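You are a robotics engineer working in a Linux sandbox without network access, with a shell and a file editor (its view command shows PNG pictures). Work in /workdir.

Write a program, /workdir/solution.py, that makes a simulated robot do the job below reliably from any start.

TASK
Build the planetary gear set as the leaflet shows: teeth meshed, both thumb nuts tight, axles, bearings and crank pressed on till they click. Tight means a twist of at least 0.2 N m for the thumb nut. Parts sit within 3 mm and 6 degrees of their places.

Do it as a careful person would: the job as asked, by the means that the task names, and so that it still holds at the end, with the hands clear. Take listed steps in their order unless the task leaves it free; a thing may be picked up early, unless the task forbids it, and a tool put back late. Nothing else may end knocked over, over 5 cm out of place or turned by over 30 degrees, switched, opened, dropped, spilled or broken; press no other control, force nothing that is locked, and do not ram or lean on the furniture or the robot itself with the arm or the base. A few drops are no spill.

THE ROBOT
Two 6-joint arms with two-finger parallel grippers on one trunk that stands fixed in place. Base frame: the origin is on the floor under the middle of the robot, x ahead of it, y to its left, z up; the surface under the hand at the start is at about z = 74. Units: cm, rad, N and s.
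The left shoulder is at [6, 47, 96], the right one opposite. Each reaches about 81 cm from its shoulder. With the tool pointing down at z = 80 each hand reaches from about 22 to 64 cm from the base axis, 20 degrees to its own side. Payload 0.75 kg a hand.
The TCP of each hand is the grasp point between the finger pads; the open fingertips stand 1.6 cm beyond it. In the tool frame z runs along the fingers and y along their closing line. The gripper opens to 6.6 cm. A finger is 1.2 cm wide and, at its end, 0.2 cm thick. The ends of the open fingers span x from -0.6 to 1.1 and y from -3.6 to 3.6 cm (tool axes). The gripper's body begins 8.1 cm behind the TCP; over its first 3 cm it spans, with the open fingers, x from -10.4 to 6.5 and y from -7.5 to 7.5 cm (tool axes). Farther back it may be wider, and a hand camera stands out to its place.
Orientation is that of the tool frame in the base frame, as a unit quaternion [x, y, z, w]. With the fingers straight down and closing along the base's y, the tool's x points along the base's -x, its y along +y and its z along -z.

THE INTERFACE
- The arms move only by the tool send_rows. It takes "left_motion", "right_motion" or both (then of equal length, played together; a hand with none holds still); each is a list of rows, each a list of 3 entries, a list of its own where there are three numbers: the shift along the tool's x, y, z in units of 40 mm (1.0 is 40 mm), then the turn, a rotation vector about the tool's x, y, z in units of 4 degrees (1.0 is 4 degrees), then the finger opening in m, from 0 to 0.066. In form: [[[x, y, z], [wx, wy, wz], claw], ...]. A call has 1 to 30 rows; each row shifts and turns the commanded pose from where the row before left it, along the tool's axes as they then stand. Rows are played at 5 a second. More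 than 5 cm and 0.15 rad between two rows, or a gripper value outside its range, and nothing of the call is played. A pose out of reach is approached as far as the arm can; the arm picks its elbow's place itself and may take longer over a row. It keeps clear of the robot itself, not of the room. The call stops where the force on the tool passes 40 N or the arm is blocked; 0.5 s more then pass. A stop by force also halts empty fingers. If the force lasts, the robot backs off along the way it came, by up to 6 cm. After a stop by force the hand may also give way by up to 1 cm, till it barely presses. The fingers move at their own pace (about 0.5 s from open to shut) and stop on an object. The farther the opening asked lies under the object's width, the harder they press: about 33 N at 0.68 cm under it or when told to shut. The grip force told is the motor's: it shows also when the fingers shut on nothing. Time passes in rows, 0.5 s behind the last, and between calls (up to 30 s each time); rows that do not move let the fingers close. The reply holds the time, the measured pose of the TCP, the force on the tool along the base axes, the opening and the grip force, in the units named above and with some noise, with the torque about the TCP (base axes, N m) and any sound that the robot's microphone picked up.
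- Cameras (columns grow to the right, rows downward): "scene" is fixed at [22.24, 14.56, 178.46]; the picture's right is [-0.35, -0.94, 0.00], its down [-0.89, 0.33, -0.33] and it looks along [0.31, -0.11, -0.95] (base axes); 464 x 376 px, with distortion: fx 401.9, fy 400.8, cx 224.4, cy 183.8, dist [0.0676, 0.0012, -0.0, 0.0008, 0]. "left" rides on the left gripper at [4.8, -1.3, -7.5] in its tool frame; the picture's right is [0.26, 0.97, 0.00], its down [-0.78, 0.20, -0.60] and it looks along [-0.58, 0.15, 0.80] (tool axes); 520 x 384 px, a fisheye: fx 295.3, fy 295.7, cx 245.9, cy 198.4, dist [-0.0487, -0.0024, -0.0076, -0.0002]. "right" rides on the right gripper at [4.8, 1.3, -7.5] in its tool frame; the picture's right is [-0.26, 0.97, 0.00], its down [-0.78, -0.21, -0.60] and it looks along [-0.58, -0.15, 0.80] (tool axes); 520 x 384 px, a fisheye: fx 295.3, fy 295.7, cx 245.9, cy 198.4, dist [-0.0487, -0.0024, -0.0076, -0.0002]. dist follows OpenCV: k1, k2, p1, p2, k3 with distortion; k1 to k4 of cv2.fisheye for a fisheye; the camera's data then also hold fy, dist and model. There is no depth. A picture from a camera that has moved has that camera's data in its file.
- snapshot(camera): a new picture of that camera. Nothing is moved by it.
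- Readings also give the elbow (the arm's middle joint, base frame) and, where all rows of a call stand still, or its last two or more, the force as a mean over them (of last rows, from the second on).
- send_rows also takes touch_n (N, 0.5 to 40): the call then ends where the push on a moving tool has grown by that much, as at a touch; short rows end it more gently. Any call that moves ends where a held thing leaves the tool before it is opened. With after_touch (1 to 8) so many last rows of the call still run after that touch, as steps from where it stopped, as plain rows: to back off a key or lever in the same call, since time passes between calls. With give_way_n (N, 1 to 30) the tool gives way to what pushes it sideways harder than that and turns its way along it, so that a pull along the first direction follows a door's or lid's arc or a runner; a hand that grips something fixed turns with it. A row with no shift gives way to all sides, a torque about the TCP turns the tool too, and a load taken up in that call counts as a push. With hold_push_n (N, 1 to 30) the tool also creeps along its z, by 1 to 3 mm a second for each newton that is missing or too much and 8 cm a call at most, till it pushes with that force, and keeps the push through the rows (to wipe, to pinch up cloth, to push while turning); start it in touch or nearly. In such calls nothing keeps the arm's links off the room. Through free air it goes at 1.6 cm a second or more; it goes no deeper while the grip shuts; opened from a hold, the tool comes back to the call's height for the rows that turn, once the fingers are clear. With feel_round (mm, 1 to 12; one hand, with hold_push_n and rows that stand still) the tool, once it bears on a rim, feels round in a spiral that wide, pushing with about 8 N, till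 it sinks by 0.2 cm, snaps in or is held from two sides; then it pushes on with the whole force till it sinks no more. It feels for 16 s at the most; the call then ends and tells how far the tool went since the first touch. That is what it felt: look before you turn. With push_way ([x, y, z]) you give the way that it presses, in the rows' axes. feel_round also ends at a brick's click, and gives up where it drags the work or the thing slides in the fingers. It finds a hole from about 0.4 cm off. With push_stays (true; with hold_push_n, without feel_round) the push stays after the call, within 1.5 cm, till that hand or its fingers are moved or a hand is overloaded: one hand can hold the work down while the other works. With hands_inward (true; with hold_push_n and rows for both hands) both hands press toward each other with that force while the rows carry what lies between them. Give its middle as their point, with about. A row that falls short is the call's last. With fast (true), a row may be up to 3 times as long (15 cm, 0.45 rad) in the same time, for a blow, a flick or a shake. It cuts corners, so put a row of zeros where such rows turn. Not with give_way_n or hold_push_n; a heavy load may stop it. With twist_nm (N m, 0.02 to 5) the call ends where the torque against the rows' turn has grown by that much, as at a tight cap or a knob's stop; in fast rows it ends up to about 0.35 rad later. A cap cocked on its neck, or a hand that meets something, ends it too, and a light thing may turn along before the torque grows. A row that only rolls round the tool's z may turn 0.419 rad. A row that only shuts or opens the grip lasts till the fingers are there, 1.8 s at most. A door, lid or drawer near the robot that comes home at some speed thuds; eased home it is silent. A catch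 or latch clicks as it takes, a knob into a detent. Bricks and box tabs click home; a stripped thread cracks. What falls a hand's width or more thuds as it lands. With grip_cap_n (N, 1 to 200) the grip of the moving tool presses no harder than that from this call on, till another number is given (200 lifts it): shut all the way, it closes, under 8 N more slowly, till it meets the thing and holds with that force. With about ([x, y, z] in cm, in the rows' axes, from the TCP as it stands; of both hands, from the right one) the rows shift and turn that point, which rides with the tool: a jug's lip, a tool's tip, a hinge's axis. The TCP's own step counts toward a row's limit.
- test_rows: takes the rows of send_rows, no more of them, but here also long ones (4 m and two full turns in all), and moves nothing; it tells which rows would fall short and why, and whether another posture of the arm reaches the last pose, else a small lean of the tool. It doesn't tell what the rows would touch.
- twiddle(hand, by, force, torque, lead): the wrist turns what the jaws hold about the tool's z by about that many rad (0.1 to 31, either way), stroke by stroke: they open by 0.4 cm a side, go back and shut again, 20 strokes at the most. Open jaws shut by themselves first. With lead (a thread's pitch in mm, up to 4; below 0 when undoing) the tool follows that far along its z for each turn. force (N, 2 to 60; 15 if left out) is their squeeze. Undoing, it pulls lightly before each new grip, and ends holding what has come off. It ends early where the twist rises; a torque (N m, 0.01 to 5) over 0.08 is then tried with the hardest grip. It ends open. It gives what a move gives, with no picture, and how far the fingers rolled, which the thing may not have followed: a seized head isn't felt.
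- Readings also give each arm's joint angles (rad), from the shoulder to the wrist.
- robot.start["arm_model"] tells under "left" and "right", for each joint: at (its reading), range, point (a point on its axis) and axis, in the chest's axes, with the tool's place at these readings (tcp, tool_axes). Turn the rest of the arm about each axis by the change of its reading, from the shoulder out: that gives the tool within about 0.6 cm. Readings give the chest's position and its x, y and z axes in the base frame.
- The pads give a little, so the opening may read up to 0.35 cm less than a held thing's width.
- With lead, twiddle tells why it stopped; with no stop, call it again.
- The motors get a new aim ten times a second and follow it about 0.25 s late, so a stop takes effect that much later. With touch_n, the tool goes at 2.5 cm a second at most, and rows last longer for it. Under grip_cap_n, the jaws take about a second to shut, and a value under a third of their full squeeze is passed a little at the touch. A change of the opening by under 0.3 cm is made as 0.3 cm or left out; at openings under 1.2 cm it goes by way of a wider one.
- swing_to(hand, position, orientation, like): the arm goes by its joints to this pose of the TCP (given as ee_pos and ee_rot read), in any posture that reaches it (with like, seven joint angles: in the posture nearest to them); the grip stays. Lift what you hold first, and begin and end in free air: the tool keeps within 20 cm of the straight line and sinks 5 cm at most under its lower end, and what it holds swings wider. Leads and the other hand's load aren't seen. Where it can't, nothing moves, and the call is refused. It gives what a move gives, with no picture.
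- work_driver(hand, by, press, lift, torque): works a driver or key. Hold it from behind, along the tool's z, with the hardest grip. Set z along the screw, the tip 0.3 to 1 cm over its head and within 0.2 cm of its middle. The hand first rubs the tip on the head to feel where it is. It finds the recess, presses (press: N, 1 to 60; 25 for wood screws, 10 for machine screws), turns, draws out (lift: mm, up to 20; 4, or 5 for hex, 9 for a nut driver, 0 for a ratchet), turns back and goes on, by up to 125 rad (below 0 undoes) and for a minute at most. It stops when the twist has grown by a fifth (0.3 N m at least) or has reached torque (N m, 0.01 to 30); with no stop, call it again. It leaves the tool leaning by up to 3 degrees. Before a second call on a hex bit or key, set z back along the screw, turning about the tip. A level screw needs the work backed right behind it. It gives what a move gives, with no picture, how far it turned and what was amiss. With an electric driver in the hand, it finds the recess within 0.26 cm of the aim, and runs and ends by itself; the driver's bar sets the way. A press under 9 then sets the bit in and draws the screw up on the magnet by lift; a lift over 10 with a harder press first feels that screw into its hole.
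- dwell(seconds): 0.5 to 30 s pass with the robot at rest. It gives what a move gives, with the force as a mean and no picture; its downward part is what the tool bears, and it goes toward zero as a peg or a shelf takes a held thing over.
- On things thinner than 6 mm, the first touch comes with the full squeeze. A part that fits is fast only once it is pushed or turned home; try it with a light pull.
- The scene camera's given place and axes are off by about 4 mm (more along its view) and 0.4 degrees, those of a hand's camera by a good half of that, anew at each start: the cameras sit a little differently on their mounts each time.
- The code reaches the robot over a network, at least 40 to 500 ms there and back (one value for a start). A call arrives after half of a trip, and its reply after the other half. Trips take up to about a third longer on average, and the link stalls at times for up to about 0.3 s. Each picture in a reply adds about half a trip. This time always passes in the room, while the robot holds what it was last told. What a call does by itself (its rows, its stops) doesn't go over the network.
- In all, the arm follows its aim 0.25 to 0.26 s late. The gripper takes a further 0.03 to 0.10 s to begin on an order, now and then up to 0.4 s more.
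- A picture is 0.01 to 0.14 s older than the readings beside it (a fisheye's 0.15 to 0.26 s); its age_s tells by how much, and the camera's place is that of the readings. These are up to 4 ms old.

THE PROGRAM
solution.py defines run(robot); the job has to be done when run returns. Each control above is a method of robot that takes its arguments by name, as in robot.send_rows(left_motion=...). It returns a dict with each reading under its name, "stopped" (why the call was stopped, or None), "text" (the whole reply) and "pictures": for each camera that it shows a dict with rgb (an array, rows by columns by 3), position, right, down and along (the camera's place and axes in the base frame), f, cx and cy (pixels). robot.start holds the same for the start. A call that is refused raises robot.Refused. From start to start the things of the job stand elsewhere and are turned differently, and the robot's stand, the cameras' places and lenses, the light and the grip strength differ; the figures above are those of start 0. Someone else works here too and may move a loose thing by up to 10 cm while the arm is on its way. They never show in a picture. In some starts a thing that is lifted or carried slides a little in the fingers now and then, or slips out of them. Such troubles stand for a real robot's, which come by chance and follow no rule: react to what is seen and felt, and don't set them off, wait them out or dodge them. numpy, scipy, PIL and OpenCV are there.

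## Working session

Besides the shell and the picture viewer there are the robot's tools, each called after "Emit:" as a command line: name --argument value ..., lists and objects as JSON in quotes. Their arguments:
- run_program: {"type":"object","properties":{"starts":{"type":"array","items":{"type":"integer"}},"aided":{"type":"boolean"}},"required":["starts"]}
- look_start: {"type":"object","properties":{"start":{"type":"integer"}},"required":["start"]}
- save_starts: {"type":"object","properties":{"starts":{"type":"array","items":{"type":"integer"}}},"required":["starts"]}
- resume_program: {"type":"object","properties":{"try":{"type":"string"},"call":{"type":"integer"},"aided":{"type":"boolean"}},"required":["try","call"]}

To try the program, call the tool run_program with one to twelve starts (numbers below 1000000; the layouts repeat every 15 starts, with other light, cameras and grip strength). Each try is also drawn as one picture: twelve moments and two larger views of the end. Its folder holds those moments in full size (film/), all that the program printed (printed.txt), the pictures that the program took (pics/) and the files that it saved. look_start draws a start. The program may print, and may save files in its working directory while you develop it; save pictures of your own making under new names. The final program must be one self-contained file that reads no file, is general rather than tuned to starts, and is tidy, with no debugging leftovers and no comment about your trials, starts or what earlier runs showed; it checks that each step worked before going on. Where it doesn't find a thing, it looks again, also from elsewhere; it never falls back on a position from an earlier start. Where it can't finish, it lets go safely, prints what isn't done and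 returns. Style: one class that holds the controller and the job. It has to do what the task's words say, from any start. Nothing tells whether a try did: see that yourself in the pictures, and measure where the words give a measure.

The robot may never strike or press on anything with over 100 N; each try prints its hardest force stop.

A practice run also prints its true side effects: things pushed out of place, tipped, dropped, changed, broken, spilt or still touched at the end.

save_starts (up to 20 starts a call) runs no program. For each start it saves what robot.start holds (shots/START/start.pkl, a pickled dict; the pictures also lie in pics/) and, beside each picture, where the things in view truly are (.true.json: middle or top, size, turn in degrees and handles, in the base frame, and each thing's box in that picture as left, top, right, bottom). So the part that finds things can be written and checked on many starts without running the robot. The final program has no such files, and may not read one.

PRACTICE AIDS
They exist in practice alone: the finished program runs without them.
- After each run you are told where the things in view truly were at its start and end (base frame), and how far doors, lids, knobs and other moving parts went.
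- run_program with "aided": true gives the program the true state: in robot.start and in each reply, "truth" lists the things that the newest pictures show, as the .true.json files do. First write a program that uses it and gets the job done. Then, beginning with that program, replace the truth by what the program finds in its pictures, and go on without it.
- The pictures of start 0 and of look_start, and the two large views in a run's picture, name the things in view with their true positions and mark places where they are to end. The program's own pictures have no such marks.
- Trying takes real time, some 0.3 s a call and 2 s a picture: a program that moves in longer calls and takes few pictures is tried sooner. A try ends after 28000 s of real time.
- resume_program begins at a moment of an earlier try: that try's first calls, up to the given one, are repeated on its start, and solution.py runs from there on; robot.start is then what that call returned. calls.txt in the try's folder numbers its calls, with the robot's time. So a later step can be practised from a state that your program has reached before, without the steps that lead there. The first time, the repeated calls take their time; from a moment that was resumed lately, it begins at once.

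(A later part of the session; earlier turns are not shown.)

```bash
cd /workdir; cat src/d_control.py
```

```text
class GearSetBuilder:
    """The controller of both arms and the job."""

    def __init__(self, robot):
        self.robot = robot
        self.reply = robot.start
        self.aim = {hand: self.reading(hand) for hand in SHOULDER}
        self.claw = {hand: OPEN for hand in SHOULDER}
        self.lead = {hand: np.zeros(6) for hand in SHOULDER}
        self.sag = {hand: np.array([0, -0.009, 0, 0, 0, 0]) for hand in SHOULDER}
        self.given_mount = {hand: inverse(self.reading(hand)) @ camera_pose(robot.start["pictures"][hand])
                            for hand in SHOULDER}
        self.mount = dict(self.given_mount)
        self.joint_error = {hand: np.zeros(6) for hand in SHOULDER}
        self.place_error = {hand: np.zeros(3) for hand in SHOULDER}
        self.wood = {}
        self.clicks_due = 0
        self.scene_error = np.zeros(3)
        self.front = None
        self.parts = []
        self.plate = None
        self.working = None
        self.carried = None

    # ------------------------------------------------------------ moving

    def reading(self, hand):
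        """The tool's pose as the motors tell it."""
        return pose(self.reply[hand + "_ee_pos"], Rotation.from_quat(self.reply[hand + "_ee_rot"]).as_matrix())

    def motor_joints(self, hand, reading):
        joints = arm_joints(hand, reading)
        return np.array(self.reply[hand + "_joint angles"])[[0, 1, 3, 4, 5, 6]] if joints is None else joints

    def corrected(self, hand, reading):
        """Where the tool truly is at a reading."""
        joints = self.motor_joints(hand, reading) + self.joint_error[hand]
        return shifted(arm_pose(hand, joints), self.place_error[hand])

    def tool(self, hand):
        return self.corrected(hand, self.reading(hand))

    def tips(self, hand):
        return apply(self.tool(hand), TIPS)

    def opening(self, hand):
        return self.reply[hand + "_gripper_width"]

    def joints_for(self, hand, tool):
        """What the motors read when the tool truly has that pose, or None."""
        joints = arm_joints(hand, shifted(tool, -self.place_error[hand]))
        return None if joints is None else joints - self.joint_error[hand]

    def strain(self, hand, tool):
        return strain_of(self.joints_for(hand, tool))

    def joints(self, hand):
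        return self.motor_joints(hand, self.reading(hand))

    def note(self, hand, reply, aim=None):
        """Takes in a reply; without an aim, the commanded pose is now the measured one.

        A part that is heard to pop off has to click home once more.
        """
        self.reply, heard = reply, str(reply.get("heard", ""))
        self.clicks_due = max(self.clicks_due + heard.count("pop") - heard.count("snap") - heard.count("click"), 0)
        self.aim[hand] = self.reading(hand) if aim is None else aim
        if aim is None:
            self.lead[hand] = np.clip(-self.sag[hand], -DEAD_BAND, DEAD_BAND)
            self.trace("STOPPED", reply["stopped"])
        if self.carried and self.opening(self.working) < 0.4 * GRIPS[self.carried.kind][1]:
            part, self.carried = self.carried, None
            part.frame, part.lost = self.tool(hand) @ part.held, True
            raise Mishap(f"the {part.kind} slipped out of the fingers")
        return reply

    def play(self, hand, aims, rest=0, **options):
        """Sends the commanded pose through a list of poses, with still rows after them."""
        aims = [step for start, end in zip([self.aim[hand], *aims], aims) for step in bridged(start, end)]
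        aims += [aims[-1] if aims else self.aim[hand]] * rest
        for first in range(0, len(aims), 30):
            rows, last = [], self.aim[hand]
            for aim in aims[first:first + 30]:
                step = inverse(last) @ aim
                rows.append([np.round(step[:3, 3] / 4, 7).tolist(),
                             np.round(np.degrees(turn_vector(step[:3, :3])) / 4, 7).tolist(), self.claw[hand] / 100])
                last = aim
            reply = self.robot.send_rows(**{hand + "_motion": rows}, **options)
            astray = reply["stopped"] or "out of reach" in reply["text"]
            self.note(hand, reply, None if astray else last)
            if astray:
                break
        return self.reply

    def drive(self, hand, path, rest=0, free=True, load=0.0, **options):
        """Takes the joints along a path, commanding each ahead of it by its sag and its friction.

        A move in free air shows the sag anew; load is a further offset at the path's end.
        """
        aims, last = [], self.joints(hand)
        whole = np.abs(np.diff([last, *path], axis=0)).sum(axis=0)
        for count, joints in enumerate(path, 1):
            pull = np.clip((joints - last) / np.minimum(0.002, whole / len(path) + 1e-9), -1, 1)
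            behind = np.maximum(0.85 * DEAD_BAND - np.sign(pull) * self.lead[hand], 0)
            self.lead[hand] = self.lead[hand] + pull * behind
            command = joints + self.sag[hand] + self.lead[hand] + load * count / len(path)
            aims.append(arm_pose(hand, command))
            last = joints
        reply = self.play(hand, aims, rest, **options)
        if free and not reply["stopped"]:
            self.sag[hand] = command - self.lead[hand] - self.joints(hand)
        return reply

    def go(self, hand, goal, pace=3.5, **options):
        """Moves the tool straight to a pose, by pace cm a row at the most."""
        start, now, end = self.tool(hand), self.joints(hand), self.joints_for(hand, goal)
        if end is None or abs(end[3]) > 2 or end[4] < 0.08:
            raise Mishap("a pose is out of reach")
        rows = 1.5 * max(np.linalg.norm(goal[:3, 3] - start[:3, 3]) / pace, np.abs(end - now).max() / 0.11,
                         np.linalg.norm(difference(goal, start)[3:]) / 0.1)
        ways = np.linspace(0, 1, int(np.ceil(max(rows, 1))) + 1)[1:]
        path = []
        for way in ways ** 2 * (3 - 2 * ways):
            between = now + way * (end - now)
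            axes = arm_pose(hand, between + self.joint_error[hand])[:3, :3]
            joints = self.joints_for(hand, pose(start[:3, 3] + way * (goal[:3, 3] - start[:3, 3]), axes))
            path.append(between if joints is None else joints)
        path = np.array(path)
        still = np.abs(path - now).max(axis=0) < 0.003
        path[:, still] = now[still]
        return self.drive(hand, path, **options)

    def jacobian(self, hand, point):
        """How a point of the tool moves (cm per rad) and the tool turns with each joint."""
        joints = self.joints(hand) + self.joint_error[hand]
        here = arm_pose(hand, joints) @ pose(point)
        return np.stack([difference(arm_pose(hand, joints + 1e-5 * unit) @ pose(point), here) / 1e-5
                         for unit in np.eye(6)], axis=1)

    def nudge(self, hand, shift, yaw, point=TIPS, wiggle=0.02):
        """Moves a point of the tool a short way with the fewest joints, rolling to and fro to keep them loose."""
        slopes, step = self.jacobian(hand, point), np.zeros(6)
        step[FINE_JOINTS] = np.linalg.solve(slopes[np.ix_([0, 1, 2, 5], FINE_JOINTS)], np.r_[shift, yaw])
        slight = np.abs(step) * np.linalg.norm(slopes[:3], axis=0) < 0.025
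        slight[1] |= abs(shift[2]) < 0.1
        slight[5] = False
        step[slight & (step * self.lead[hand] < 0)] = 0
        path = self.joints(hand) + np.outer([0.3, 0.6, 0.85, 1.0], step)
        path[:, 5] += wiggle * np.array([1, 0, -1, 0])
        return self.drive(hand, path)

    def push(self, hand, force, point=TIPS, wiggle=0.0):
        """Presses a point of the tool straight down on what it touches; gives the point's height."""
        torque = -force * self.jacobian(hand, point)[2] / 100
        self.lead[hand] = np.clip(torque / 1.5, -1, 1) * 0.85 * DEAD_BAND
        before = self.motor_joints(hand, self.aim[hand])
        command = self.joints(hand) + self.sag[hand] + self.lead[hand] + torque / STIFFNESS
        path = before + np.outer([0.35, 0.7, 1, 1, 1, 1], command - before)
        path[:, 5] += wiggle * np.array([0.5, 1, 0, -1, -0.5, 0])
        self.play(hand, [arm_pose(hand, joints) for joints in path])
        return apply(self.tool(hand), point)[2]

    def true_up_aim(self, hand):
        """Sag doesn't turn the tool about the vertical; what seems so is an error that a stop has left in the aim."""
        error = self.jacobian(hand, TIPS)[5] @ self.sag[hand]
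        if abs(error) > 0.02:
            before = self.motor_joints(hand, self.aim[hand])
            self.aim[hand] = moved(self.aim[hand], np.r_[np.zeros(5), -error])
            self.sag[hand] = self.sag[hand] + self.motor_joints(hand, self.aim[hand]) - before
            self.trace("trued", hand, 1000 * error, 1000 * self.sag[hand])

    def roll(self, hand, angle, pace=0.4, **options):
        """Turns the tool about its own axis, by pace rad a row at the most."""
        angles = np.linspace(0, angle, int(abs(angle) / pace) + 2)[1:]
        return self.play(hand, [self.aim[hand] @ upright(0, 0, 0, part) for part in angles], **options)

    def grip(self, hand, opening, **options):
        self.claw[hand] = float(np.clip(opening, 0, OPEN))
        self.play(hand, [], rest=1, **options)
        return self.opening(hand)

    # ------------------------------------------------------------ looking

    def look(self, camera):
        """A new view; that of a hand knows the tool's pose and leaves out its own fingers."""
        if camera != "scene":
            self.play(camera, [], rest=1)
        picture = self.robot.snapshot(camera=camera)["pictures"][camera]
        if camera == "scene":
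            view = make_view(picture, shifted(camera_pose(picture), self.scene_error))
        else:
            reading = camera_pose(picture) @ inverse(self.given_mount[camera])
            tool = self.corrected(camera, reading)
            view = make_view(picture, tool @ self.mount[camera])
            view.update(reading=reading, tool=tool, rim=view["blind"])
            view["blind"] = view["rim"] | paint_fingers(view, self.mount[camera], self.opening(camera))
            if self.carried:
                self.carried.frame = tool @ self.carried.held
        if self.wood.get(camera) is None:
            self.wood[camera] = wood_colour(view)
        if self.wood[camera] is not None:
            view["wood"] = self.wood[camera]
        return view

    def outlook(self, hand, place, height, turned=0.0, tilt=0, back=0.0):
        """The most upright pose within reach, with the fingertips at a height, whose camera faces a place."""
        azimuth = bearing(hand, place) + turned
        tools = [hand_pose(np.r_[place[:2], height] - heading(azimuth) * ((height - place[2]) * np.tan(lean + 0.35) + back),
                           azimuth, lean) for lean in np.radians(np.arange(tilt, 52, 3))]
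        return self.within_reach(hand, min(tools, key=lambda tool: max(self.strain(hand, tool), 0.8)))

    def form_of(self, kind, frame):
        """The shape by which a part is told at a frame; bare steel looks different lying, and over the plate."""
        over_plate = self.plate is not None and np.all(np.abs(self.on_plate(frame)[:2, 3]) < PLATE_CORNERS[0])
        return SHAPES.get("lying " * int(lean_of(frame) > TOPPLED) + "set " * int(over_plate) + kind, SHAPES[kind])

    def hidden(self, view, part):
        """The pixels where other parts may stand before a part."""
        mask = np.zeros_like(view["blind"])
        eye = view["eye"][:3, 3]
        for other in self.parts:
            before = np.linalg.norm(other.frame[:3, 3] - eye) < np.linalg.norm(part.frame[:3, 3] - eye)
            same = other.kind == part.kind and apart(other.frame[:3, 3], part.frame[:3, 3]) < 2.5
            if (before and not same and not other.lost and other.kind not in ("plate", "rack")
                    and other.frame[2, 3] + SHAPES[other.kind]["height"] > part.frame[2, 3] + 0.2):
                paint(view, SHAPES[other.kind], other.frame, mask)
        return mask

    def spot(self, view, part, slack, search=0, rise=0.1, lean=0.005, share=0.55, least=12):
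        """Fits a part to a view, trying every phase of its teeth; tells whether enough of its edges show."""
        pitch = TOOTH_PITCH.get(part.kind, 0)
        doubt = part_doubt(part.frame, slack, rise, lean, 0.1 * slack if part.kind in ("plate", "bridge") else pitch + EXACT)
        blind = self.hidden(view, part)
        form = self.form_of(part.kind, part.frame)
        fits = [fit_part(view, form, part.frame @ upright(0, 0, 0, pitch * k / 4), doubt, search, blind)
                for k in range(4 if pitch else 1)]
        frame, found, count, _ = max(fits, key=lambda fit: fit[1])
        self.trace("spot", part.kind, found, count, 10 * difference(frame, part.frame)[:3], np.degrees(difference(frame, part.frame)[3:]))
        if found > share and count >= least:
            part.frame = frame
        return found > share and count >= least

    def spot_held(self, view, part):
        """Fits a held part to a view of its hand, both as it was taken and as if it had slid down in the fingers."""
        form, axes = SHAPES.get("held " + part.kind, SHAPES[part.kind]), block_diag(*[view["tool"][:3, :3]] * 2)
        spin = np.r_[np.zeros(3), part.frame[:3, 2]] * (0.1 if part.kind in TOOTH_PITCH else 0.007)
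        doubt = axes @ np.diag(np.square([0.07, 0.07, 0.15, 0.02, 0.02, EXACT])) @ axes.T + np.outer(spin, spin)
        fits = [fit_part(view, form, raised(part.frame, -slide), doubt) for slide in (0, 0.25, 0.5)]
        self.trace("held", part.kind, *[word for fit in fits for word in (fit[1], fit[2], 10 * difference(fit[0], part.frame)[:3] @ axes[:3, :3], np.degrees(difference(fit[0], part.frame)[3:] @ axes[:3, :3]))])
        frame, share, count, _ = max(fits, key=lambda fit: fit[1] + 0.15 * (fit is fits[0]))
        if share > 0.55 and count >= 12 and part.kind != "axle":
            part.frame = frame

    def assembly(self):
        """The (shape, frame) pairs that are fast on the plate, and those that lie on it with some play."""
        axles = [part.frame[:3, 3] for part in self.parts if part.built and part.kind == "axle"]
        holes = [(circle(0.4, *hole[:2], 14), PLATE_TOP, "dark") for hole in AXLES
                 if all(apart(axle, apply(self.plate.frame, hole)) > 1 for axle in axles)]
        fast = [(dict(SHAPES["plate"], marks=holes), self.plate.frame)]
        fast += [(SHAPES["post"], self.plate.frame @ pose(post)) for post in POSTS]
        loose = []
        for part in self.parts:
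            if part.built:
                (loose if part.kind in PLAYING else fast).append((SHAPES.get("set " + part.kind, SHAPES[part.kind]), part.frame))
                if part.kind == "sun":
                    fast.append((SHAPES["shaft"], part.frame))
        return fast, loose

    def on_plate(self, frame):
        return inverse(self.plate.frame) @ frame

    def put_plate(self, frame):
        """Notes a new frame of the plate, and with it of all that sits on it."""
        for part in self.parts:
            if part.seated:
                part.frame = frame @ self.on_plate(part.frame)
        self.plate.frame = frame

    def spot_plate(self, view, doubt=PLATE_DOUBT, search=8, least=0.5):
        """Fits the plate and what is fast on it to a view; gives the doubt that is left, or None."""
        blind = np.zeros_like(view["blind"])
        for part in self.parts:
            if part is not self.plate and part.kind != "rack" and not part.built:
                paint(view, SHAPES[part.kind], part.frame, blind)
        edges = joint_outline(view, *self.assembly(), self.plate.frame)
        frame, share, count, left = fit_edges(view, lambda _: edges, self.plate.frame, doubt, search, blind)
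        self.trace("spot", "plate", share, count, 10 * difference(frame, self.plate.frame)[:3], np.degrees(difference(frame, self.plate.frame)[3:]), 10 * np.sqrt(np.diag(left))[:3])
        self.debug = edges, blind, left
        if share < least or count < 25:
            return None
        self.put_plate(frame)
        return left

    def trace_plate(self, view):
        """Finds the plate in a view though it was turned or moved; tells whether it did."""
        last = self.plate.frame
        seen = [upright(*frame[:3, 3], yaw_of(last) + wrap(yaw_of(frame) - yaw_of(last), np.pi))
                for frame, likeness in sightings(view, "plate")[:1] if likeness > 0.2]
        for turned in (0, 0.12, -0.12, 0.24, -0.24, 0.36, -0.36):
            for guess in [last, *seen]:
                self.put_plate(guess @ upright(0, 0, 0, turned))
                if self.spot_plate(view, np.diag(np.square([1.5, 1.5, 0.15, 0.01, 0.01, 0.1])), 40, 0.62) is not None:
                    return True
        self.put_plate(last)
        return False

    def measure_plate(self, view, doubt=PLATE_DOUBT):
        """Fits the plate to a view; gives the doubt that is left."""
        left = self.spot_plate(view, doubt)
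        if left is None:
            left = self.spot_plate(view, 16 * doubt, 30, 0.6)
        self.insist(left is not None, self.plate)
        return left

    def level_plate(self):
        self.put_plate(upright(*self.plate.frame[:2, 3], TABLE, yaw_of(self.plate.frame)))

    # ------------------------------------------------------------ setting up

    def find_fingers(self, hand):
        """Takes the camera's true place on the hand from where it shows the open fingers against the table."""
        points, tangents = finger_outline(hand)
        colours = np.full(len(points), "dark", object)
        for x, y in ((46, 50), (42, 35), (50, 42), (42, 20)):
            self.travel(hand, hand_pose([x, -y * MIRROR[hand], 92], 0))
            view = self.look(hand)
            view.update(eye=self.given_mount[hand], blind=view["rim"])
            frame, share, _, _ = fit_edges(view, lambda _: (points, tangents, colours), np.eye(4),
                                           np.diag(np.square([0.4] * 3 + [EXACT] * 3)), search=20)
            self.trace("spot", "fingers", share, 10 * frame[:3, 3])
            if share > 0.75:
                self.mount[hand] = inverse(frame) @ self.given_mount[hand]
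                return
        raise RuntimeError(f"the {hand} camera doesn't show its own fingers")

    def fit_joints(self, sights):
        """Fits the errors of the joints' readings to sights (hand, reading, plate in the tool frame, weights).

        Gives the misfit that is left, in standard deviations.
        """
        def misses(x):
            errors = dict(zip(SHOULDER, x[3:].reshape(2, 9)))
            out = [error / [.02, .02, .02, .06, .04, .08, .3, .3, .4] for error in errors.values()]
            for hand, reading, seen, weights in sights:
                tool = shifted(arm_pose(hand, self.motor_joints(hand, reading) + errors[hand][:6]), errors[hand][6:])
                out.append(weights @ difference(tool @ seen, upright(x[0], x[1], TABLE, x[2])))
            return np.concatenate(out)

        start = np.r_[self.plate.frame[:2, 3], yaw_of(self.plate.frame), np.zeros(18)]
        fit = least_squares(misses, start, loss="soft_l1", f_scale=2)
        for hand, error in zip(SHOULDER, fit.x[3:].reshape(2, 9)):
            self.joint_error[hand], self.place_error[hand] = error[:6], error[6:]
        self.plate.frame = upright(fit.x[0], fit.x[1], TABLE, fit.x[2])
        self.trace("joints", np.sqrt(np.mean(fit.fun[18:] ** 2)), 1000 * fit.x[3:9], 10 * fit.x[9:12], 1000 * fit.x[12:18], 10 * fit.x[18:])
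        return np.sqrt(np.mean(fit.fun[18:] ** 2))

    def calibrate(self):
        """Learns the arms' errors from views of the plate in various postures; tells whether the views agree."""
        wide = np.diag(np.square([1.5, 1.5, 1.5, 0.08, 0.08, 0.1]))
        play = np.diag(np.square([0.07] * 3 + [0.004] * 3))
        stands = [(92, 0, 0, 0), (88, 0.5, 0, 2), (88, -0.5, 0, 2), (87, 0, 25, -3), (87, 0, 0, 6),
                  (96, 0.25, 10, 0), (96, -0.25, 10, 0), (90, 0, 15, 3)]
        sights = []
        for hand in SHOULDER:
            count = 0
            for stand in stands:
                self.travel(hand, self.outlook(hand, self.plate.frame[:3, 3], *stand))
                view = self.look(hand)
                left = self.spot_plate(view, wide, 20 if count > 1 else 48)
                if left is not None:
                    weights = np.linalg.inv(np.linalg.cholesky(left + play))
                    sights.append((hand, view["reading"], inverse(view["tool"]) @ self.plate.frame, weights))
                    misfit = self.fit_joints(sights)
                    count += 1
                if count == 5:
                    break
            if count < 3:
                return False
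        return misfit < 1.5

    def loose(self, kind):
        return [part for part in self.parts if part.kind == kind and not part.built]

    def others(self, part):
        return [other for other in self.parts if other is not part]

    def sighted(self, view, kind):
        """The frames at which a view shows loose parts of a kind; a hand's view must show their edges too."""
        taken = [part for part in self.parts if (part.kind != kind or part.built) and not part.lost
                 and not (kind == "sun" and part.kind in ("rack", "axle", "bearing"))]
        for frame, likeness in sightings(view, kind, TABLE + (RACK[kind][0][2] if kind in RACK else 0)):
            sure = likeness > 0.45
            if likeness > 0.3 and "tool" in view:
                trial = new_part(kind, frame)
                sure = self.spot(view, trial, 0.5, 5, share=0.7, least=40)
                frame = upright(*trial.frame[:2, 3], frame[2, 3], yaw_of(trial.frame))
            if sure and room(kind, frame, taken) > -0.6:
                yield frame

    def take_stock(self, view):
        """Brings the places of the loose parts up to date with a view."""
        for kind, count in KIT.items():
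            missing = count - sum(part.kind == kind for part in self.parts)
            parts = [part for part in self.loose(kind) if part.lost or ("tool" in view and part is not self.plate)]
            if not (missing or parts) or ("tool" not in view and SHAPES[kind]["radius"] < 1.8):
                continue
            frames = list(self.sighted(view, kind))
            frames.sort(key=lambda frame: min([99] + [apart(frame[:3, 3], part.frame[:3, 3]) for part in self.loose(kind)]))
            for frame in frames:
                near = [part for part in self.loose(kind) if apart(part.frame[:3, 3], frame[:3, 3]) < 2.5]
                if not near and missing:
                    self.parts.append(new_part(kind, frame))
                    missing -= 1
                    continue
                gone = [part for part in parts if part.lost or count == 1]
                fitting = [part for part in parts if any(part is one for one in near or gone)]
                if fitting:
                    part = min(fitting, key=lambda part: apart(part.frame[:3, 3], frame[:3, 3]))
                    self.trace("stock", kind, 10 * (frame[:2, 3] - part.frame[:2, 3]))
                    part.frame, part.lost = frame, False
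                    parts = [other for other in parts if other is not part]
        self.plate = next(iter(self.loose("plate")), None)

    def search(self, hands, done, least=0):
        """Takes stock from one outlook after another, at least so many a hand, till done() holds."""
        for hand in hands:
            for count, (x, y) in enumerate(OUTLOOKS):
                if count >= least and done():
                    break
                self.travel(hand, self.outlook(hand, np.array([x, -y * MIRROR[hand], TABLE]), 95))
                self.take_stock(self.look(hand))
        return done()

    def unseen(self, kinds=KIT):
        return [kind for kind in kinds if len(self.loose(kind)) < KIT[kind]]

    def find_rack(self):
        """Finds the rack with the axles and the bearings round the sun gear that stands in it."""
        hand, sun = "right", self.loose("sun")[0]
        for aside, turned in ((-3, 0), (0, 0.35), (3, 0), (-3, -0.35)):
            self.travel(hand, self.outlook(hand, sun.frame[:3, 3] + [2, aside, 0], 91, turned))
            view = self.look(hand)
            self.take_stock(view)
            rack = rack_frame(view, sun.frame)
            if rack is not None:
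                parts = [new_part(kind, rack @ pose(at)) for kind in ("axle", "bearing") for at in RACK[kind]]
                if all(self.spot(view, part, 0.5, 6) for part in parts if part.kind == "bearing"):
                    self.parts += [new_part("rack", rack), *parts]
                    return
        raise RuntimeError("the axles and the bearings are nowhere to be seen")

    def set_up(self):
        """Finds all parts and learns the errors of the arms and the cameras."""
        scenes = [self.look("scene")]
        for hand in SHOULDER:
            self.find_fingers(hand)
        self.park()
        scenes.append(self.look("scene"))
        self.take_stock(scenes[-1])
        for _ in range(3):
            if not self.search(SHOULDER, lambda: self.plate is not None):
                raise RuntimeError("the base plate is nowhere to be seen")
            before = self.plate.frame[:3, 3]
            if self.calibrate():
                break
            self.park()
            self.parts = []
            self.take_stock(self.look("scene"))
        else:
            raise RuntimeError("the hands' cameras don't show the base plate well")
        self.scene_error = self.plate.frame[:3, 3] - before
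        for part in self.others(self.plate):
            part.frame = shifted(part.frame, self.scene_error)
        self.front = max(table_front(view) for view in scenes)[1] + self.scene_error[0]
        self.search(["right"], lambda: not self.unseen(SMALL), least=4)
        self.search(["left"], lambda: not self.unseen(["ring", "bridge", "planet"]), least=3)
        if not self.search(SHOULDER, lambda: not self.unseen()):
            raise RuntimeError("not to be seen: " + ", ".join(self.unseen()))
        self.find_rack()
```

```bash
cd /workdir; cat src/e_hand.py src/f_site.py
```

```text
    # ------------------------------------------------------------ planning

    def best_pose(self, hand, part, held, frame, spread, yaws=None, top=SAFE):
        """The tool's pose that has a held part at a frame, turned by the best of the yaws, and its merit.

        The fingers need room to stand open by the spread, and the hand must be able to come down from the top.
        """
        points = hand_points(hand, min(GRIPS[part.kind][1] + spread, OPEN))
        others = [other for other in self.others(part) if apart(other.frame[:3, 3], frame[:3, 3]) < 22]
        sight = np.linspace(self.mount[hand][:3, 3] - UP, TIPS - 0.5 * UP, 16)
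        best = None, -np.inf
        for yaw in yaws_of(part.kind) if yaws is None else yaws:
            tool = frame @ upright(0, 0, 0, yaw) @ inverse(held)
            askew = abs(wrap(np.arctan2(-tool[0, 1], tool[1, 1]) - bearing(hand, tool[:3, 3])))
            tilt = 180 - lean_of(tool)
            cost = 0.5 * askew ** 2 + 0.06 * tilt if askew < 2.0 and tilt < 66 else np.inf
            if 8 - cost > best[1]:
                cost += max(self.strain(hand, tool), self.strain(hand, raised(tool, max(top - apply(tool, TIPS)[2], 0))))
            if 8 - cost > best[1] and spread == TAKING:
                cost += 3 * max(0.5 - clearance(apply(tool, sight), others), 0)
            if 8 - cost > best[1]:
                merit = 10 * min(clearance(apply(tool, points), others), 0.8) - cost
                best = (tool, merit) if merit > best[1] else best
        return best

    def planned_pose(self, hand, part, *arguments):
        tool = self.best_pose(hand, part, *arguments)[0]
        if tool is None:
            raise Mishap(f"a place of the {part.kind} is out of reach")
        return tool

    def best_hold(self, hand, part, goal):
        """The hold that serves best both to take a part and to have it at a goal, and its merit."""
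        middle = (lean_of(part.frame) + lean_of(goal)) / 2
        turning = middle > TOPPLED / 2
        best = None, -np.inf
        for tilt in np.outer(middle + np.arange(-10, 11, 5), [1, -1]).ravel() if turning else range(0, 41, 4):
            for held in holds_of(part.kind, np.radians(tilt), hand == "left"):
                if turning or 8 - 0.06 * tilt > best[1]:
                    merit = self.best_pose(hand, part, held, part.frame, TAKING)[1]
                    merit = min(merit, self.best_pose(hand, part, held, goal, LEAVING)[1]) if merit > best[1] else merit
                    best = (held, merit) if merit > best[1] else best
        return best

    def two_holds(self, hands, part, place, goal):
        """The hold in which one hand puts a part at a place from which the other takes it to a goal, and their merit."""
        held, merit = self.best_hold(hands[0], part, place)
        origin, part.frame = part.frame, place
        merit = min(merit, self.best_hold(hands[1], part, goal)[1]) if held is not None else merit
        part.frame = origin
        return held, merit

    def passing_place(self, part, goal):
        """A free place on the table where the left hand can put a part and the right hand take it to a goal."""
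        places = [upright(x, y) for x in np.arange(self.front + 3, 54, 1.5) for y in np.arange(-8, 14, 1.5)]
        places = [place for place in places if room(part.kind, place, self.others(part)) > 1.5]
        places.sort(key=lambda place: max(apart(place[:3, 3], shoulder) + 3 * MIRROR[hand]
                                          for hand, shoulder in SHOULDER.items()))
        return max([(None, None, 0.0)] + [(place, *self.two_holds(("left", "right"), part, place, goal))
                                          for place in places[:24:3]], key=lambda option: option[2])

    def free_places(self, hand, part, ways=()):
        """Places on the table, the best first, that leave a part room beside the others and the plate's ways."""
        def worth(place):
            gaps = [plate_gap(way, new_part(part.kind, place)) - 1 for way in ways]
            return min(room(part.kind, place, self.others(part)), 4.5, *gaps) - 0.03 * apart(place[:3, 3], part.frame[:3, 3])

        span = [other.frame[1, 3] for other in self.parts]
        places = [upright(x, y) for x in np.arange(self.front + 3.5, 62) for y in np.arange(min(span) - 2, max(span) + 2)
                  if 36 < apart([x, y], SHOULDER[hand]) < UPRIGHT_REACH - 1]
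        return sorted(places, key=worth, reverse=True)

    # ------------------------------------------------------------ handling

    def load(self, hand):
        return self.reply[hand + "_force"][2]

    def within_reach(self, hand, tool):
        """A pose, drawn toward the shoulder and set steeper as far as the arm needs it."""
        for _ in range(60):
            joints = self.joints_for(hand, tool)
            if joints is None or joints[2] < 0.53:
                tool = shifted(tool, -0.3 * heading(bearing(hand, tool[:3, 3])))
            elif joints[4] < 0.2 or abs(joints[3]) > 1.7:
                tool = moved(tool, np.r_[np.zeros(3), 0.04 * np.cross(UP, tool[:3, 2])])
        return tool

    def rise(self, hand, height, pace=3.5):
        """Lifts the fingertips to a height, unless they are there."""
        for _ in range(2):
            lack = height - self.tips(hand)[2]
            if lack > 0.5:
                self.go(hand, self.within_reach(hand, raised(self.tool(hand), lack)), pace=pace)

    def travel(self, hand, goal, claw=None, height=SAFE):
        """Goes to a pose by way of a safe height, where the fingers take a new opening; the other hand makes way."""
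        if self.working != hand:
            self.park()
        self.working, tool, level = hand, self.tool(hand), apply(goal, TIPS)[2]
        far = apart(tool[:3, 3], goal[:3, 3]) > 1.5 or np.linalg.norm(difference(goal, tool)[3:]) > 0.3
        self.rise(hand, height if far else min(height, level))
        self.true_up_aim(hand)
        self.claw[hand] = self.claw[hand] if claw is None else claw
        if far and height > level + 0.5:
            self.go(hand, self.within_reach(hand, raised(goal, height - level)))
        self.go(hand, goal, pace=2.5)

    def park(self):
        if self.working:
            self.travel(self.working, hand_pose([32, -46 * MIRROR[self.working], 94], 0))
        self.working = None

    def come_down(self, hand, place, point=TIPS, within=0.1):
        """Brings a point of the tool down to a place, in steps that correct its way."""
        for _ in range(7):
            miss = place - apply(self.tool(hand), point)
            if miss[2] > -within and np.hypot(*miss[:2]) < 0.2:
                break
            self.nudge(hand, np.r_[miss[:2], min(miss[2] * (0.55 if miss[2] < -0.3 else 0.7), 0)], 0, point)
        return place - apply(self.tool(hand), point)

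    def rub_in(self, hand, held, mouth, depth, force, wiggle, tries=16):
        """Lowers a held part into a mouth, and gives the depth reached.

        While the part bears on the rim, it is rubbed toward and round the middle.
        """
        sag, free, rubs = self.sag[hand], self.load(hand), 0
        for _ in range(tries + 10):
            miss = difference(mouth, self.tool(hand) @ held)
            if miss[2] > depth or rubs > tries:
                break
            load = self.load(hand) - free
            side = miss[:2]
            if load > 1.5 and miss[2] > -0.25:
                rubs += 1
                side = side + 0.018 * max(rubs - 4, 0) * heading(1.1 * rubs)[:2]
                side *= np.clip(np.linalg.norm(side), 0.1, 0.2) / (np.linalg.norm(side) + 1e-9)
            down = np.clip((force - load) / 15, 0, 0.25) if miss[2] > -0.45 or load > force else -0.55 * miss[2]
            self.nudge(hand, np.r_[side, -down], np.clip(miss[5], -0.05, 0.05), held[:3, 3], wiggle)
            miss = -difference(mouth, self.tool(hand) @ held)
            self.trace("rub", 10 * miss[:3] @ rot_z(bearing(hand, mouth[:3, 3])), np.degrees(miss[3:]), self.reply[hand + "_force"])
        self.sag[hand] = sag
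        return difference(mouth, self.tool(hand) @ held)[2]

    def slide_down(self, hand, point, height, wiggle):
        """Runs a part that is on its way in down to a height, working it loose where it sticks; gives the rest."""
        line, tries = self.tool(hand), 0
        start = apply(line, point)[2]
        while tries < 5:
            now = apply(self.tool(hand), point)[2]
            if now > height + 0.3 and self.load(hand) < 6.5:
                self.go(hand, raised(line, max(now - 1.2, height + 0.05) - start), pace=0.4, free=False)
            else:
                self.push(hand, 3 + tries, point, wiggle * (1 + 0.5 * tries))
            after = apply(self.tool(hand), point)[2]
            self.trace("slide", 10 * (apply(self.tool(hand), point) - np.r_[apply(line, point)[:2], height]), self.reply[hand + "_force"])
            tries += after > now - 0.05
            if after < height + (0.35 if tries else 0.12):
                break
        return after - height

    def press_home(self, hand, most, point=TIPS):
        """Presses harder and harder till there is a click, or the force has passed its most."""
        for force in range(8, 70, 6):
            if not self.clicks_due or self.reply["stopped"] or (force > 8 and self.load(hand) > most):
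                break
            self.push(hand, force, point)
            self.trace("press", force, apply(self.tool(hand), point)[2], self.reply[hand + "_force"], self.clicks_due)
        self.push(hand, 0, point)

    def insist(self, there, part):
        if not there:
            part.lost = True
            raise Mishap(f"the {part.kind} isn't where it was")

    def grasp(self, hand, part, held):
        """Looks at a part from above and from near, and grips it; notes how it sits in the fingers."""
        width, standing = GRIPS[part.kind][1], lean_of(part.frame) < 4
        for far in (True, False):
            frame = levelled(part.frame) if standing else part.frame
            tool = self.planned_pose(hand, part, held, frame, TAKING)
            above = max(TABLE + 9 - apply(tool, TIPS)[2], 5) if far else 1.2
            tool = shifted(tool, above * (UP - 0.7 * far * tool[:3, 2] * [1, 1, 0]))
            self.travel(hand, self.within_reach(hand, tool), OPEN if far else min(width + TAKING, OPEN))
            view = self.look(hand)
            if part.strayed:
                self.insist(self.spot(view, part, 0.3, 8, 0.15, 0.005 if standing else 0.06, 0.4), part)
            else:
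                self.insist(self.spot(view, part, 1.0 if far else 0.4, 24 if far else 8), part)
        frame = nearest_turn(part, self.tool(hand) @ held, standing)
        miss = self.come_down(hand, apply(frame @ inverse(held), TIPS))
        self.grip(hand, 0)
        self.trace("gripped", part.kind, 10 * miss, self.opening(hand), 180 - lean_of(held))
        if abs(self.opening(hand) - width + 0.15) > 0.35:
            self.grip(hand, width + TAKING)
            self.insist(False, part)
        part.held = inverse(self.tool(hand)) @ part.frame
        part.held[1, 3] = held[1, 3]
        for axis in (2, 0) if part.kind == "bridge" else (2,):
            along = part.held[:3, axis]
            part.held[:3, :3] = turn(np.cross(along, along * [1, 0, 1])) @ part.held[:3, :3]
        self.carried, part.seated = part, False

    def take(self, hand, part, held):
        if held is None:
            raise RuntimeError(f"the {part.kind} is out of reach")
        self.grasp(hand, part, held)
        self.go(hand, raised(self.tool(hand), 2.5), pace=0.6, free=False)

    def release(self, hand, part):
        part.frame, self.carried = self.tool(hand) @ part.held, None
        self.grip(hand, GRIPS[part.kind][1] + LEAVING)
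        self.go(hand, raised(self.tool(hand), max(SHAPES[part.kind]["height"] - GRIPS[part.kind][0] + 1.2, 2.5)),
                pace=0.8, free=False)

    def set_down(self, hand, part, frame):
        """Puts a held part on the table."""
        tool = self.planned_pose(hand, part, part.held, frame, LEAVING)
        self.travel(hand, raised(tool, 1.0))
        self.come_down(hand, apply(tool, TIPS) + 0.05 * UP)
        self.push(hand, 2.5)
        self.release(hand, part)
        part.frame = resting(part.kind, levelled(part.frame) if lean_of(frame) < 4 else part.frame)

    def draw_nearer(self, hand, part):
        """Hooks the fingertips into the bridge's pocket and draws it toward the shoulder, into the hand's reach."""
        def hook(tips):
            tools = [hand_pose(tips, azimuth, tilt) for tilt in np.radians(np.arange(48, 9, -2))]
            return min(tools, key=lambda tool: 0.05 * (180 - lean_of(tool)) + self.strain(hand, tool))

        start = part.frame[:3, 3]
        azimuth = bearing(hand, start)
        way = max(apart(start, SHOULDER[hand]) - 52, 4)
        shifts = [-way * heading(azimuth + turned) for turned in (0, -0.25, 0.25, -0.5, 0.5)]
        shift = max(shifts, key=lambda shift: min(2, *(room(part.kind, shifted(part.frame, share * shift),
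                                                            self.others(part)) for share in (0.25, 0.5, 0.75, 1))))
        for above, slack, search in ((6.5, 1.0, 24), (2.0, 0.4, 8)):
            tool = shifted(hook(part.frame[:3, 3] + 0.5 * UP), above * UP - 0.5 * (above - 2) * heading(azimuth))
            self.travel(hand, self.within_reach(hand, tool), OPEN)
            self.insist(self.spot(self.look(hand), part, slack, search), part)
        self.grip(hand, 0)
        self.come_down(hand, part.frame[:3, 3] + 0.75 * UP + 0.25 * heading(azimuth))
        self.trace("hook", self.tips(hand) - part.frame[:3, 3], self.reply[hand + "_force"])
        low = np.r_[self.tips(hand)[:2], TABLE + 0.7]
        for share in (0.1, 0.25, 0.5, 0.75, 1.0):
            self.go(hand, hook(low + share * shift), pace=0.8)
            self.trace("draw", self.tips(hand), self.reply[hand + "_force"])
        self.go(hand, raised(self.tool(hand), 3), pace=1)
        part.frame = shifted(part.frame, shift * (1 - 0.5 / way))

    # ------------------------------------------------------------ bringing the plate within reach

    def plate_state(self):
        return np.r_[self.plate.frame[:2, 3], yaw_of(self.plate.frame)]

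    def site_fault(self, states):
        """By how much the plate's seats lie beyond the upright right hand, or its corners over the table's edge."""
        posts, axles = (np.abs(plate_points(states, seats) - complex(*SHOULDER["right"][:2])).max(axis=-1)
                        for seats in (POSTS, AXLES))
        return np.maximum(np.maximum(posts, axles - 1.2) - UPRIGHT_REACH,
                          self.front - plate_points(states, PLATE_CORNERS).real.min(axis=-1))

    def plan_pulls(self, count=5000):
        """Tries series of pulls at the posts; gives the best one's first post and goal, and the ways of its pulls."""
        draw, shoulder = np.random.default_rng(0).uniform, complex(*SHOULDER["right"][:2])
        azimuth = draw(0.45, 0.85, count)
        middle = shoulder + draw(47, 55, count) * np.exp(1j * azimuth)
        axis = POSTS[0, 0] * np.exp(1j * (azimuth + draw(-2.6, -1.0, count)))
        axis *= np.sign((axis * np.exp(-1j * self.plate_state()[2])).real)
        side = np.sign(draw(-1, 1, count))
        states, cost, ways, plans = np.tile(self.plate_state(), (count, 1)), np.zeros(count), [], []
        gaps = {id(part): np.full(count, 9.0) for part in self.others(self.plate) if part.kind not in RACK}
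        for number in range(3):
            post = states[:, 0] + 1j * states[:, 1] + side * POSTS[0, 0] * np.exp(1j * states[:, 2])
            goal = post + (middle + side * axis - post) * np.minimum(draw(0.4, 1.6 + number, count), 1.1)
            first = first if number else (side, goal)
            ways.append(pulled(states, side, goal))
            states, side, far = ways[-1][:, -1], -side, np.abs(post - shoulder)
            cost = cost + 1 + 0.03 * np.abs(goal - post) + 0.1 * np.maximum(far - UPRIGHT_REACH, 0) + 99 * (far > 69)
            cost += 10 * np.maximum(self.front - plate_points(ways[-1], PLATE_CORNERS).real.min(axis=(1, 2)), 0)
            total = cost + 10 * np.maximum(self.site_fault(states) + 0.8, 0)
            for part in self.others(self.plate):
                if id(part) in gaps:
                    gaps[id(part)] = np.minimum(gaps[id(part)], plate_gap(ways[-1], part))
                    lack = np.maximum(CLEAR - gaps[id(part)], 0)
                    total += 2.5 * (lack > 0) if part.kind in SMALL else 3 * lack ** 2
            best = np.argmin(total)
            plans.append((total[best], int(first[0][best] < 0), first[1][best], [way[best] for way in ways]))
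        self.trace("plan", [round(plan[0], 1) for plan in plans])
        return min(plans, key=lambda plan: plan[0])[1:]

    def put_aside(self, part, ways):
        """Moves a small part to a free place off the plate's ways."""
        place = self.free_places("right", part, ways)[0]
        self.fetch(part, place)
        self.set_down("right", part, place)

    def pull(self, plate, index, goal):
        """Draws the plate over the table by one of its posts."""
        hand, post = "right", new_part("post", plate.frame @ pose(POSTS[index]))
        end = upright(goal.real, goal.imag, TABLE, yaw_of(post.frame))
        held = self.best_hold(hand, post, end)[0]
        if held is None:
            raise RuntimeError("the base plate is out of reach")
        tool = self.planned_pose(hand, post, held, post.frame, TAKING)
        self.travel(hand, raised(tool, POST_TOP + 1 - GRIPS["post"][0]), 3.0)
        self.measure_plate(self.look(hand))
        spot = apply(plate.frame, POSTS[index])
        tool = shifted(tool, spot - post.frame[:3, 3])
        self.go(hand, raised(tool, 1.0), pace=1.5)
        self.come_down(hand, apply(tool, TIPS), within=0.2)
        if abs(self.grip(hand, 0) - GRIPS["post"][1]) < 0.4:
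            stages = [shifted(self.tool(hand), share * (end[:3, 3] - spot) * [1, 1, 0]) for share in np.linspace(1, 0, 21)]
            self.go(hand, min(stages, key=lambda tool: self.strain(hand, tool) == np.inf), pace=0.8, free=False, rest=1)
            self.trace("pulled", self.tips(hand) - end[:3, 3], self.reply[hand + "_force"])
            reached = (self.tool(hand) @ held)[:2, 3] @ [1, 1j]
            x, y, yaw = pulled(self.plate_state()[None], 1 - 2 * index, reached)[0, -1]
            self.put_plate(upright(x, y, TABLE, yaw))
            self.push(hand, 0)
        self.grip(hand, 3.0)
        self.go(hand, self.within_reach(hand, raised(self.tool(hand), 6)), pace=1.5)
        self.claw[hand] = OPEN
        self.take_stock(self.find_plate())
        self.trace("plate", self.plate_state() * [1, 1, 57.3], self.site_fault(self.plate_state()))

    def bring_plate_near(self):
        for _ in range(9):
            if self.site_fault(self.plate_state()) < 0:
                return
            index, goal, ways = self.plan_pulls()
            for part in self.others(self.plate):
                if part.kind in SMALL and plate_gap(ways[0], part) < CLEAR:
                    self.persist(self.put_aside, part, ways)
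            self.persist(self.pull, self.plate, index, goal)
        raise RuntimeError("the base plate can't be brought within reach")
```

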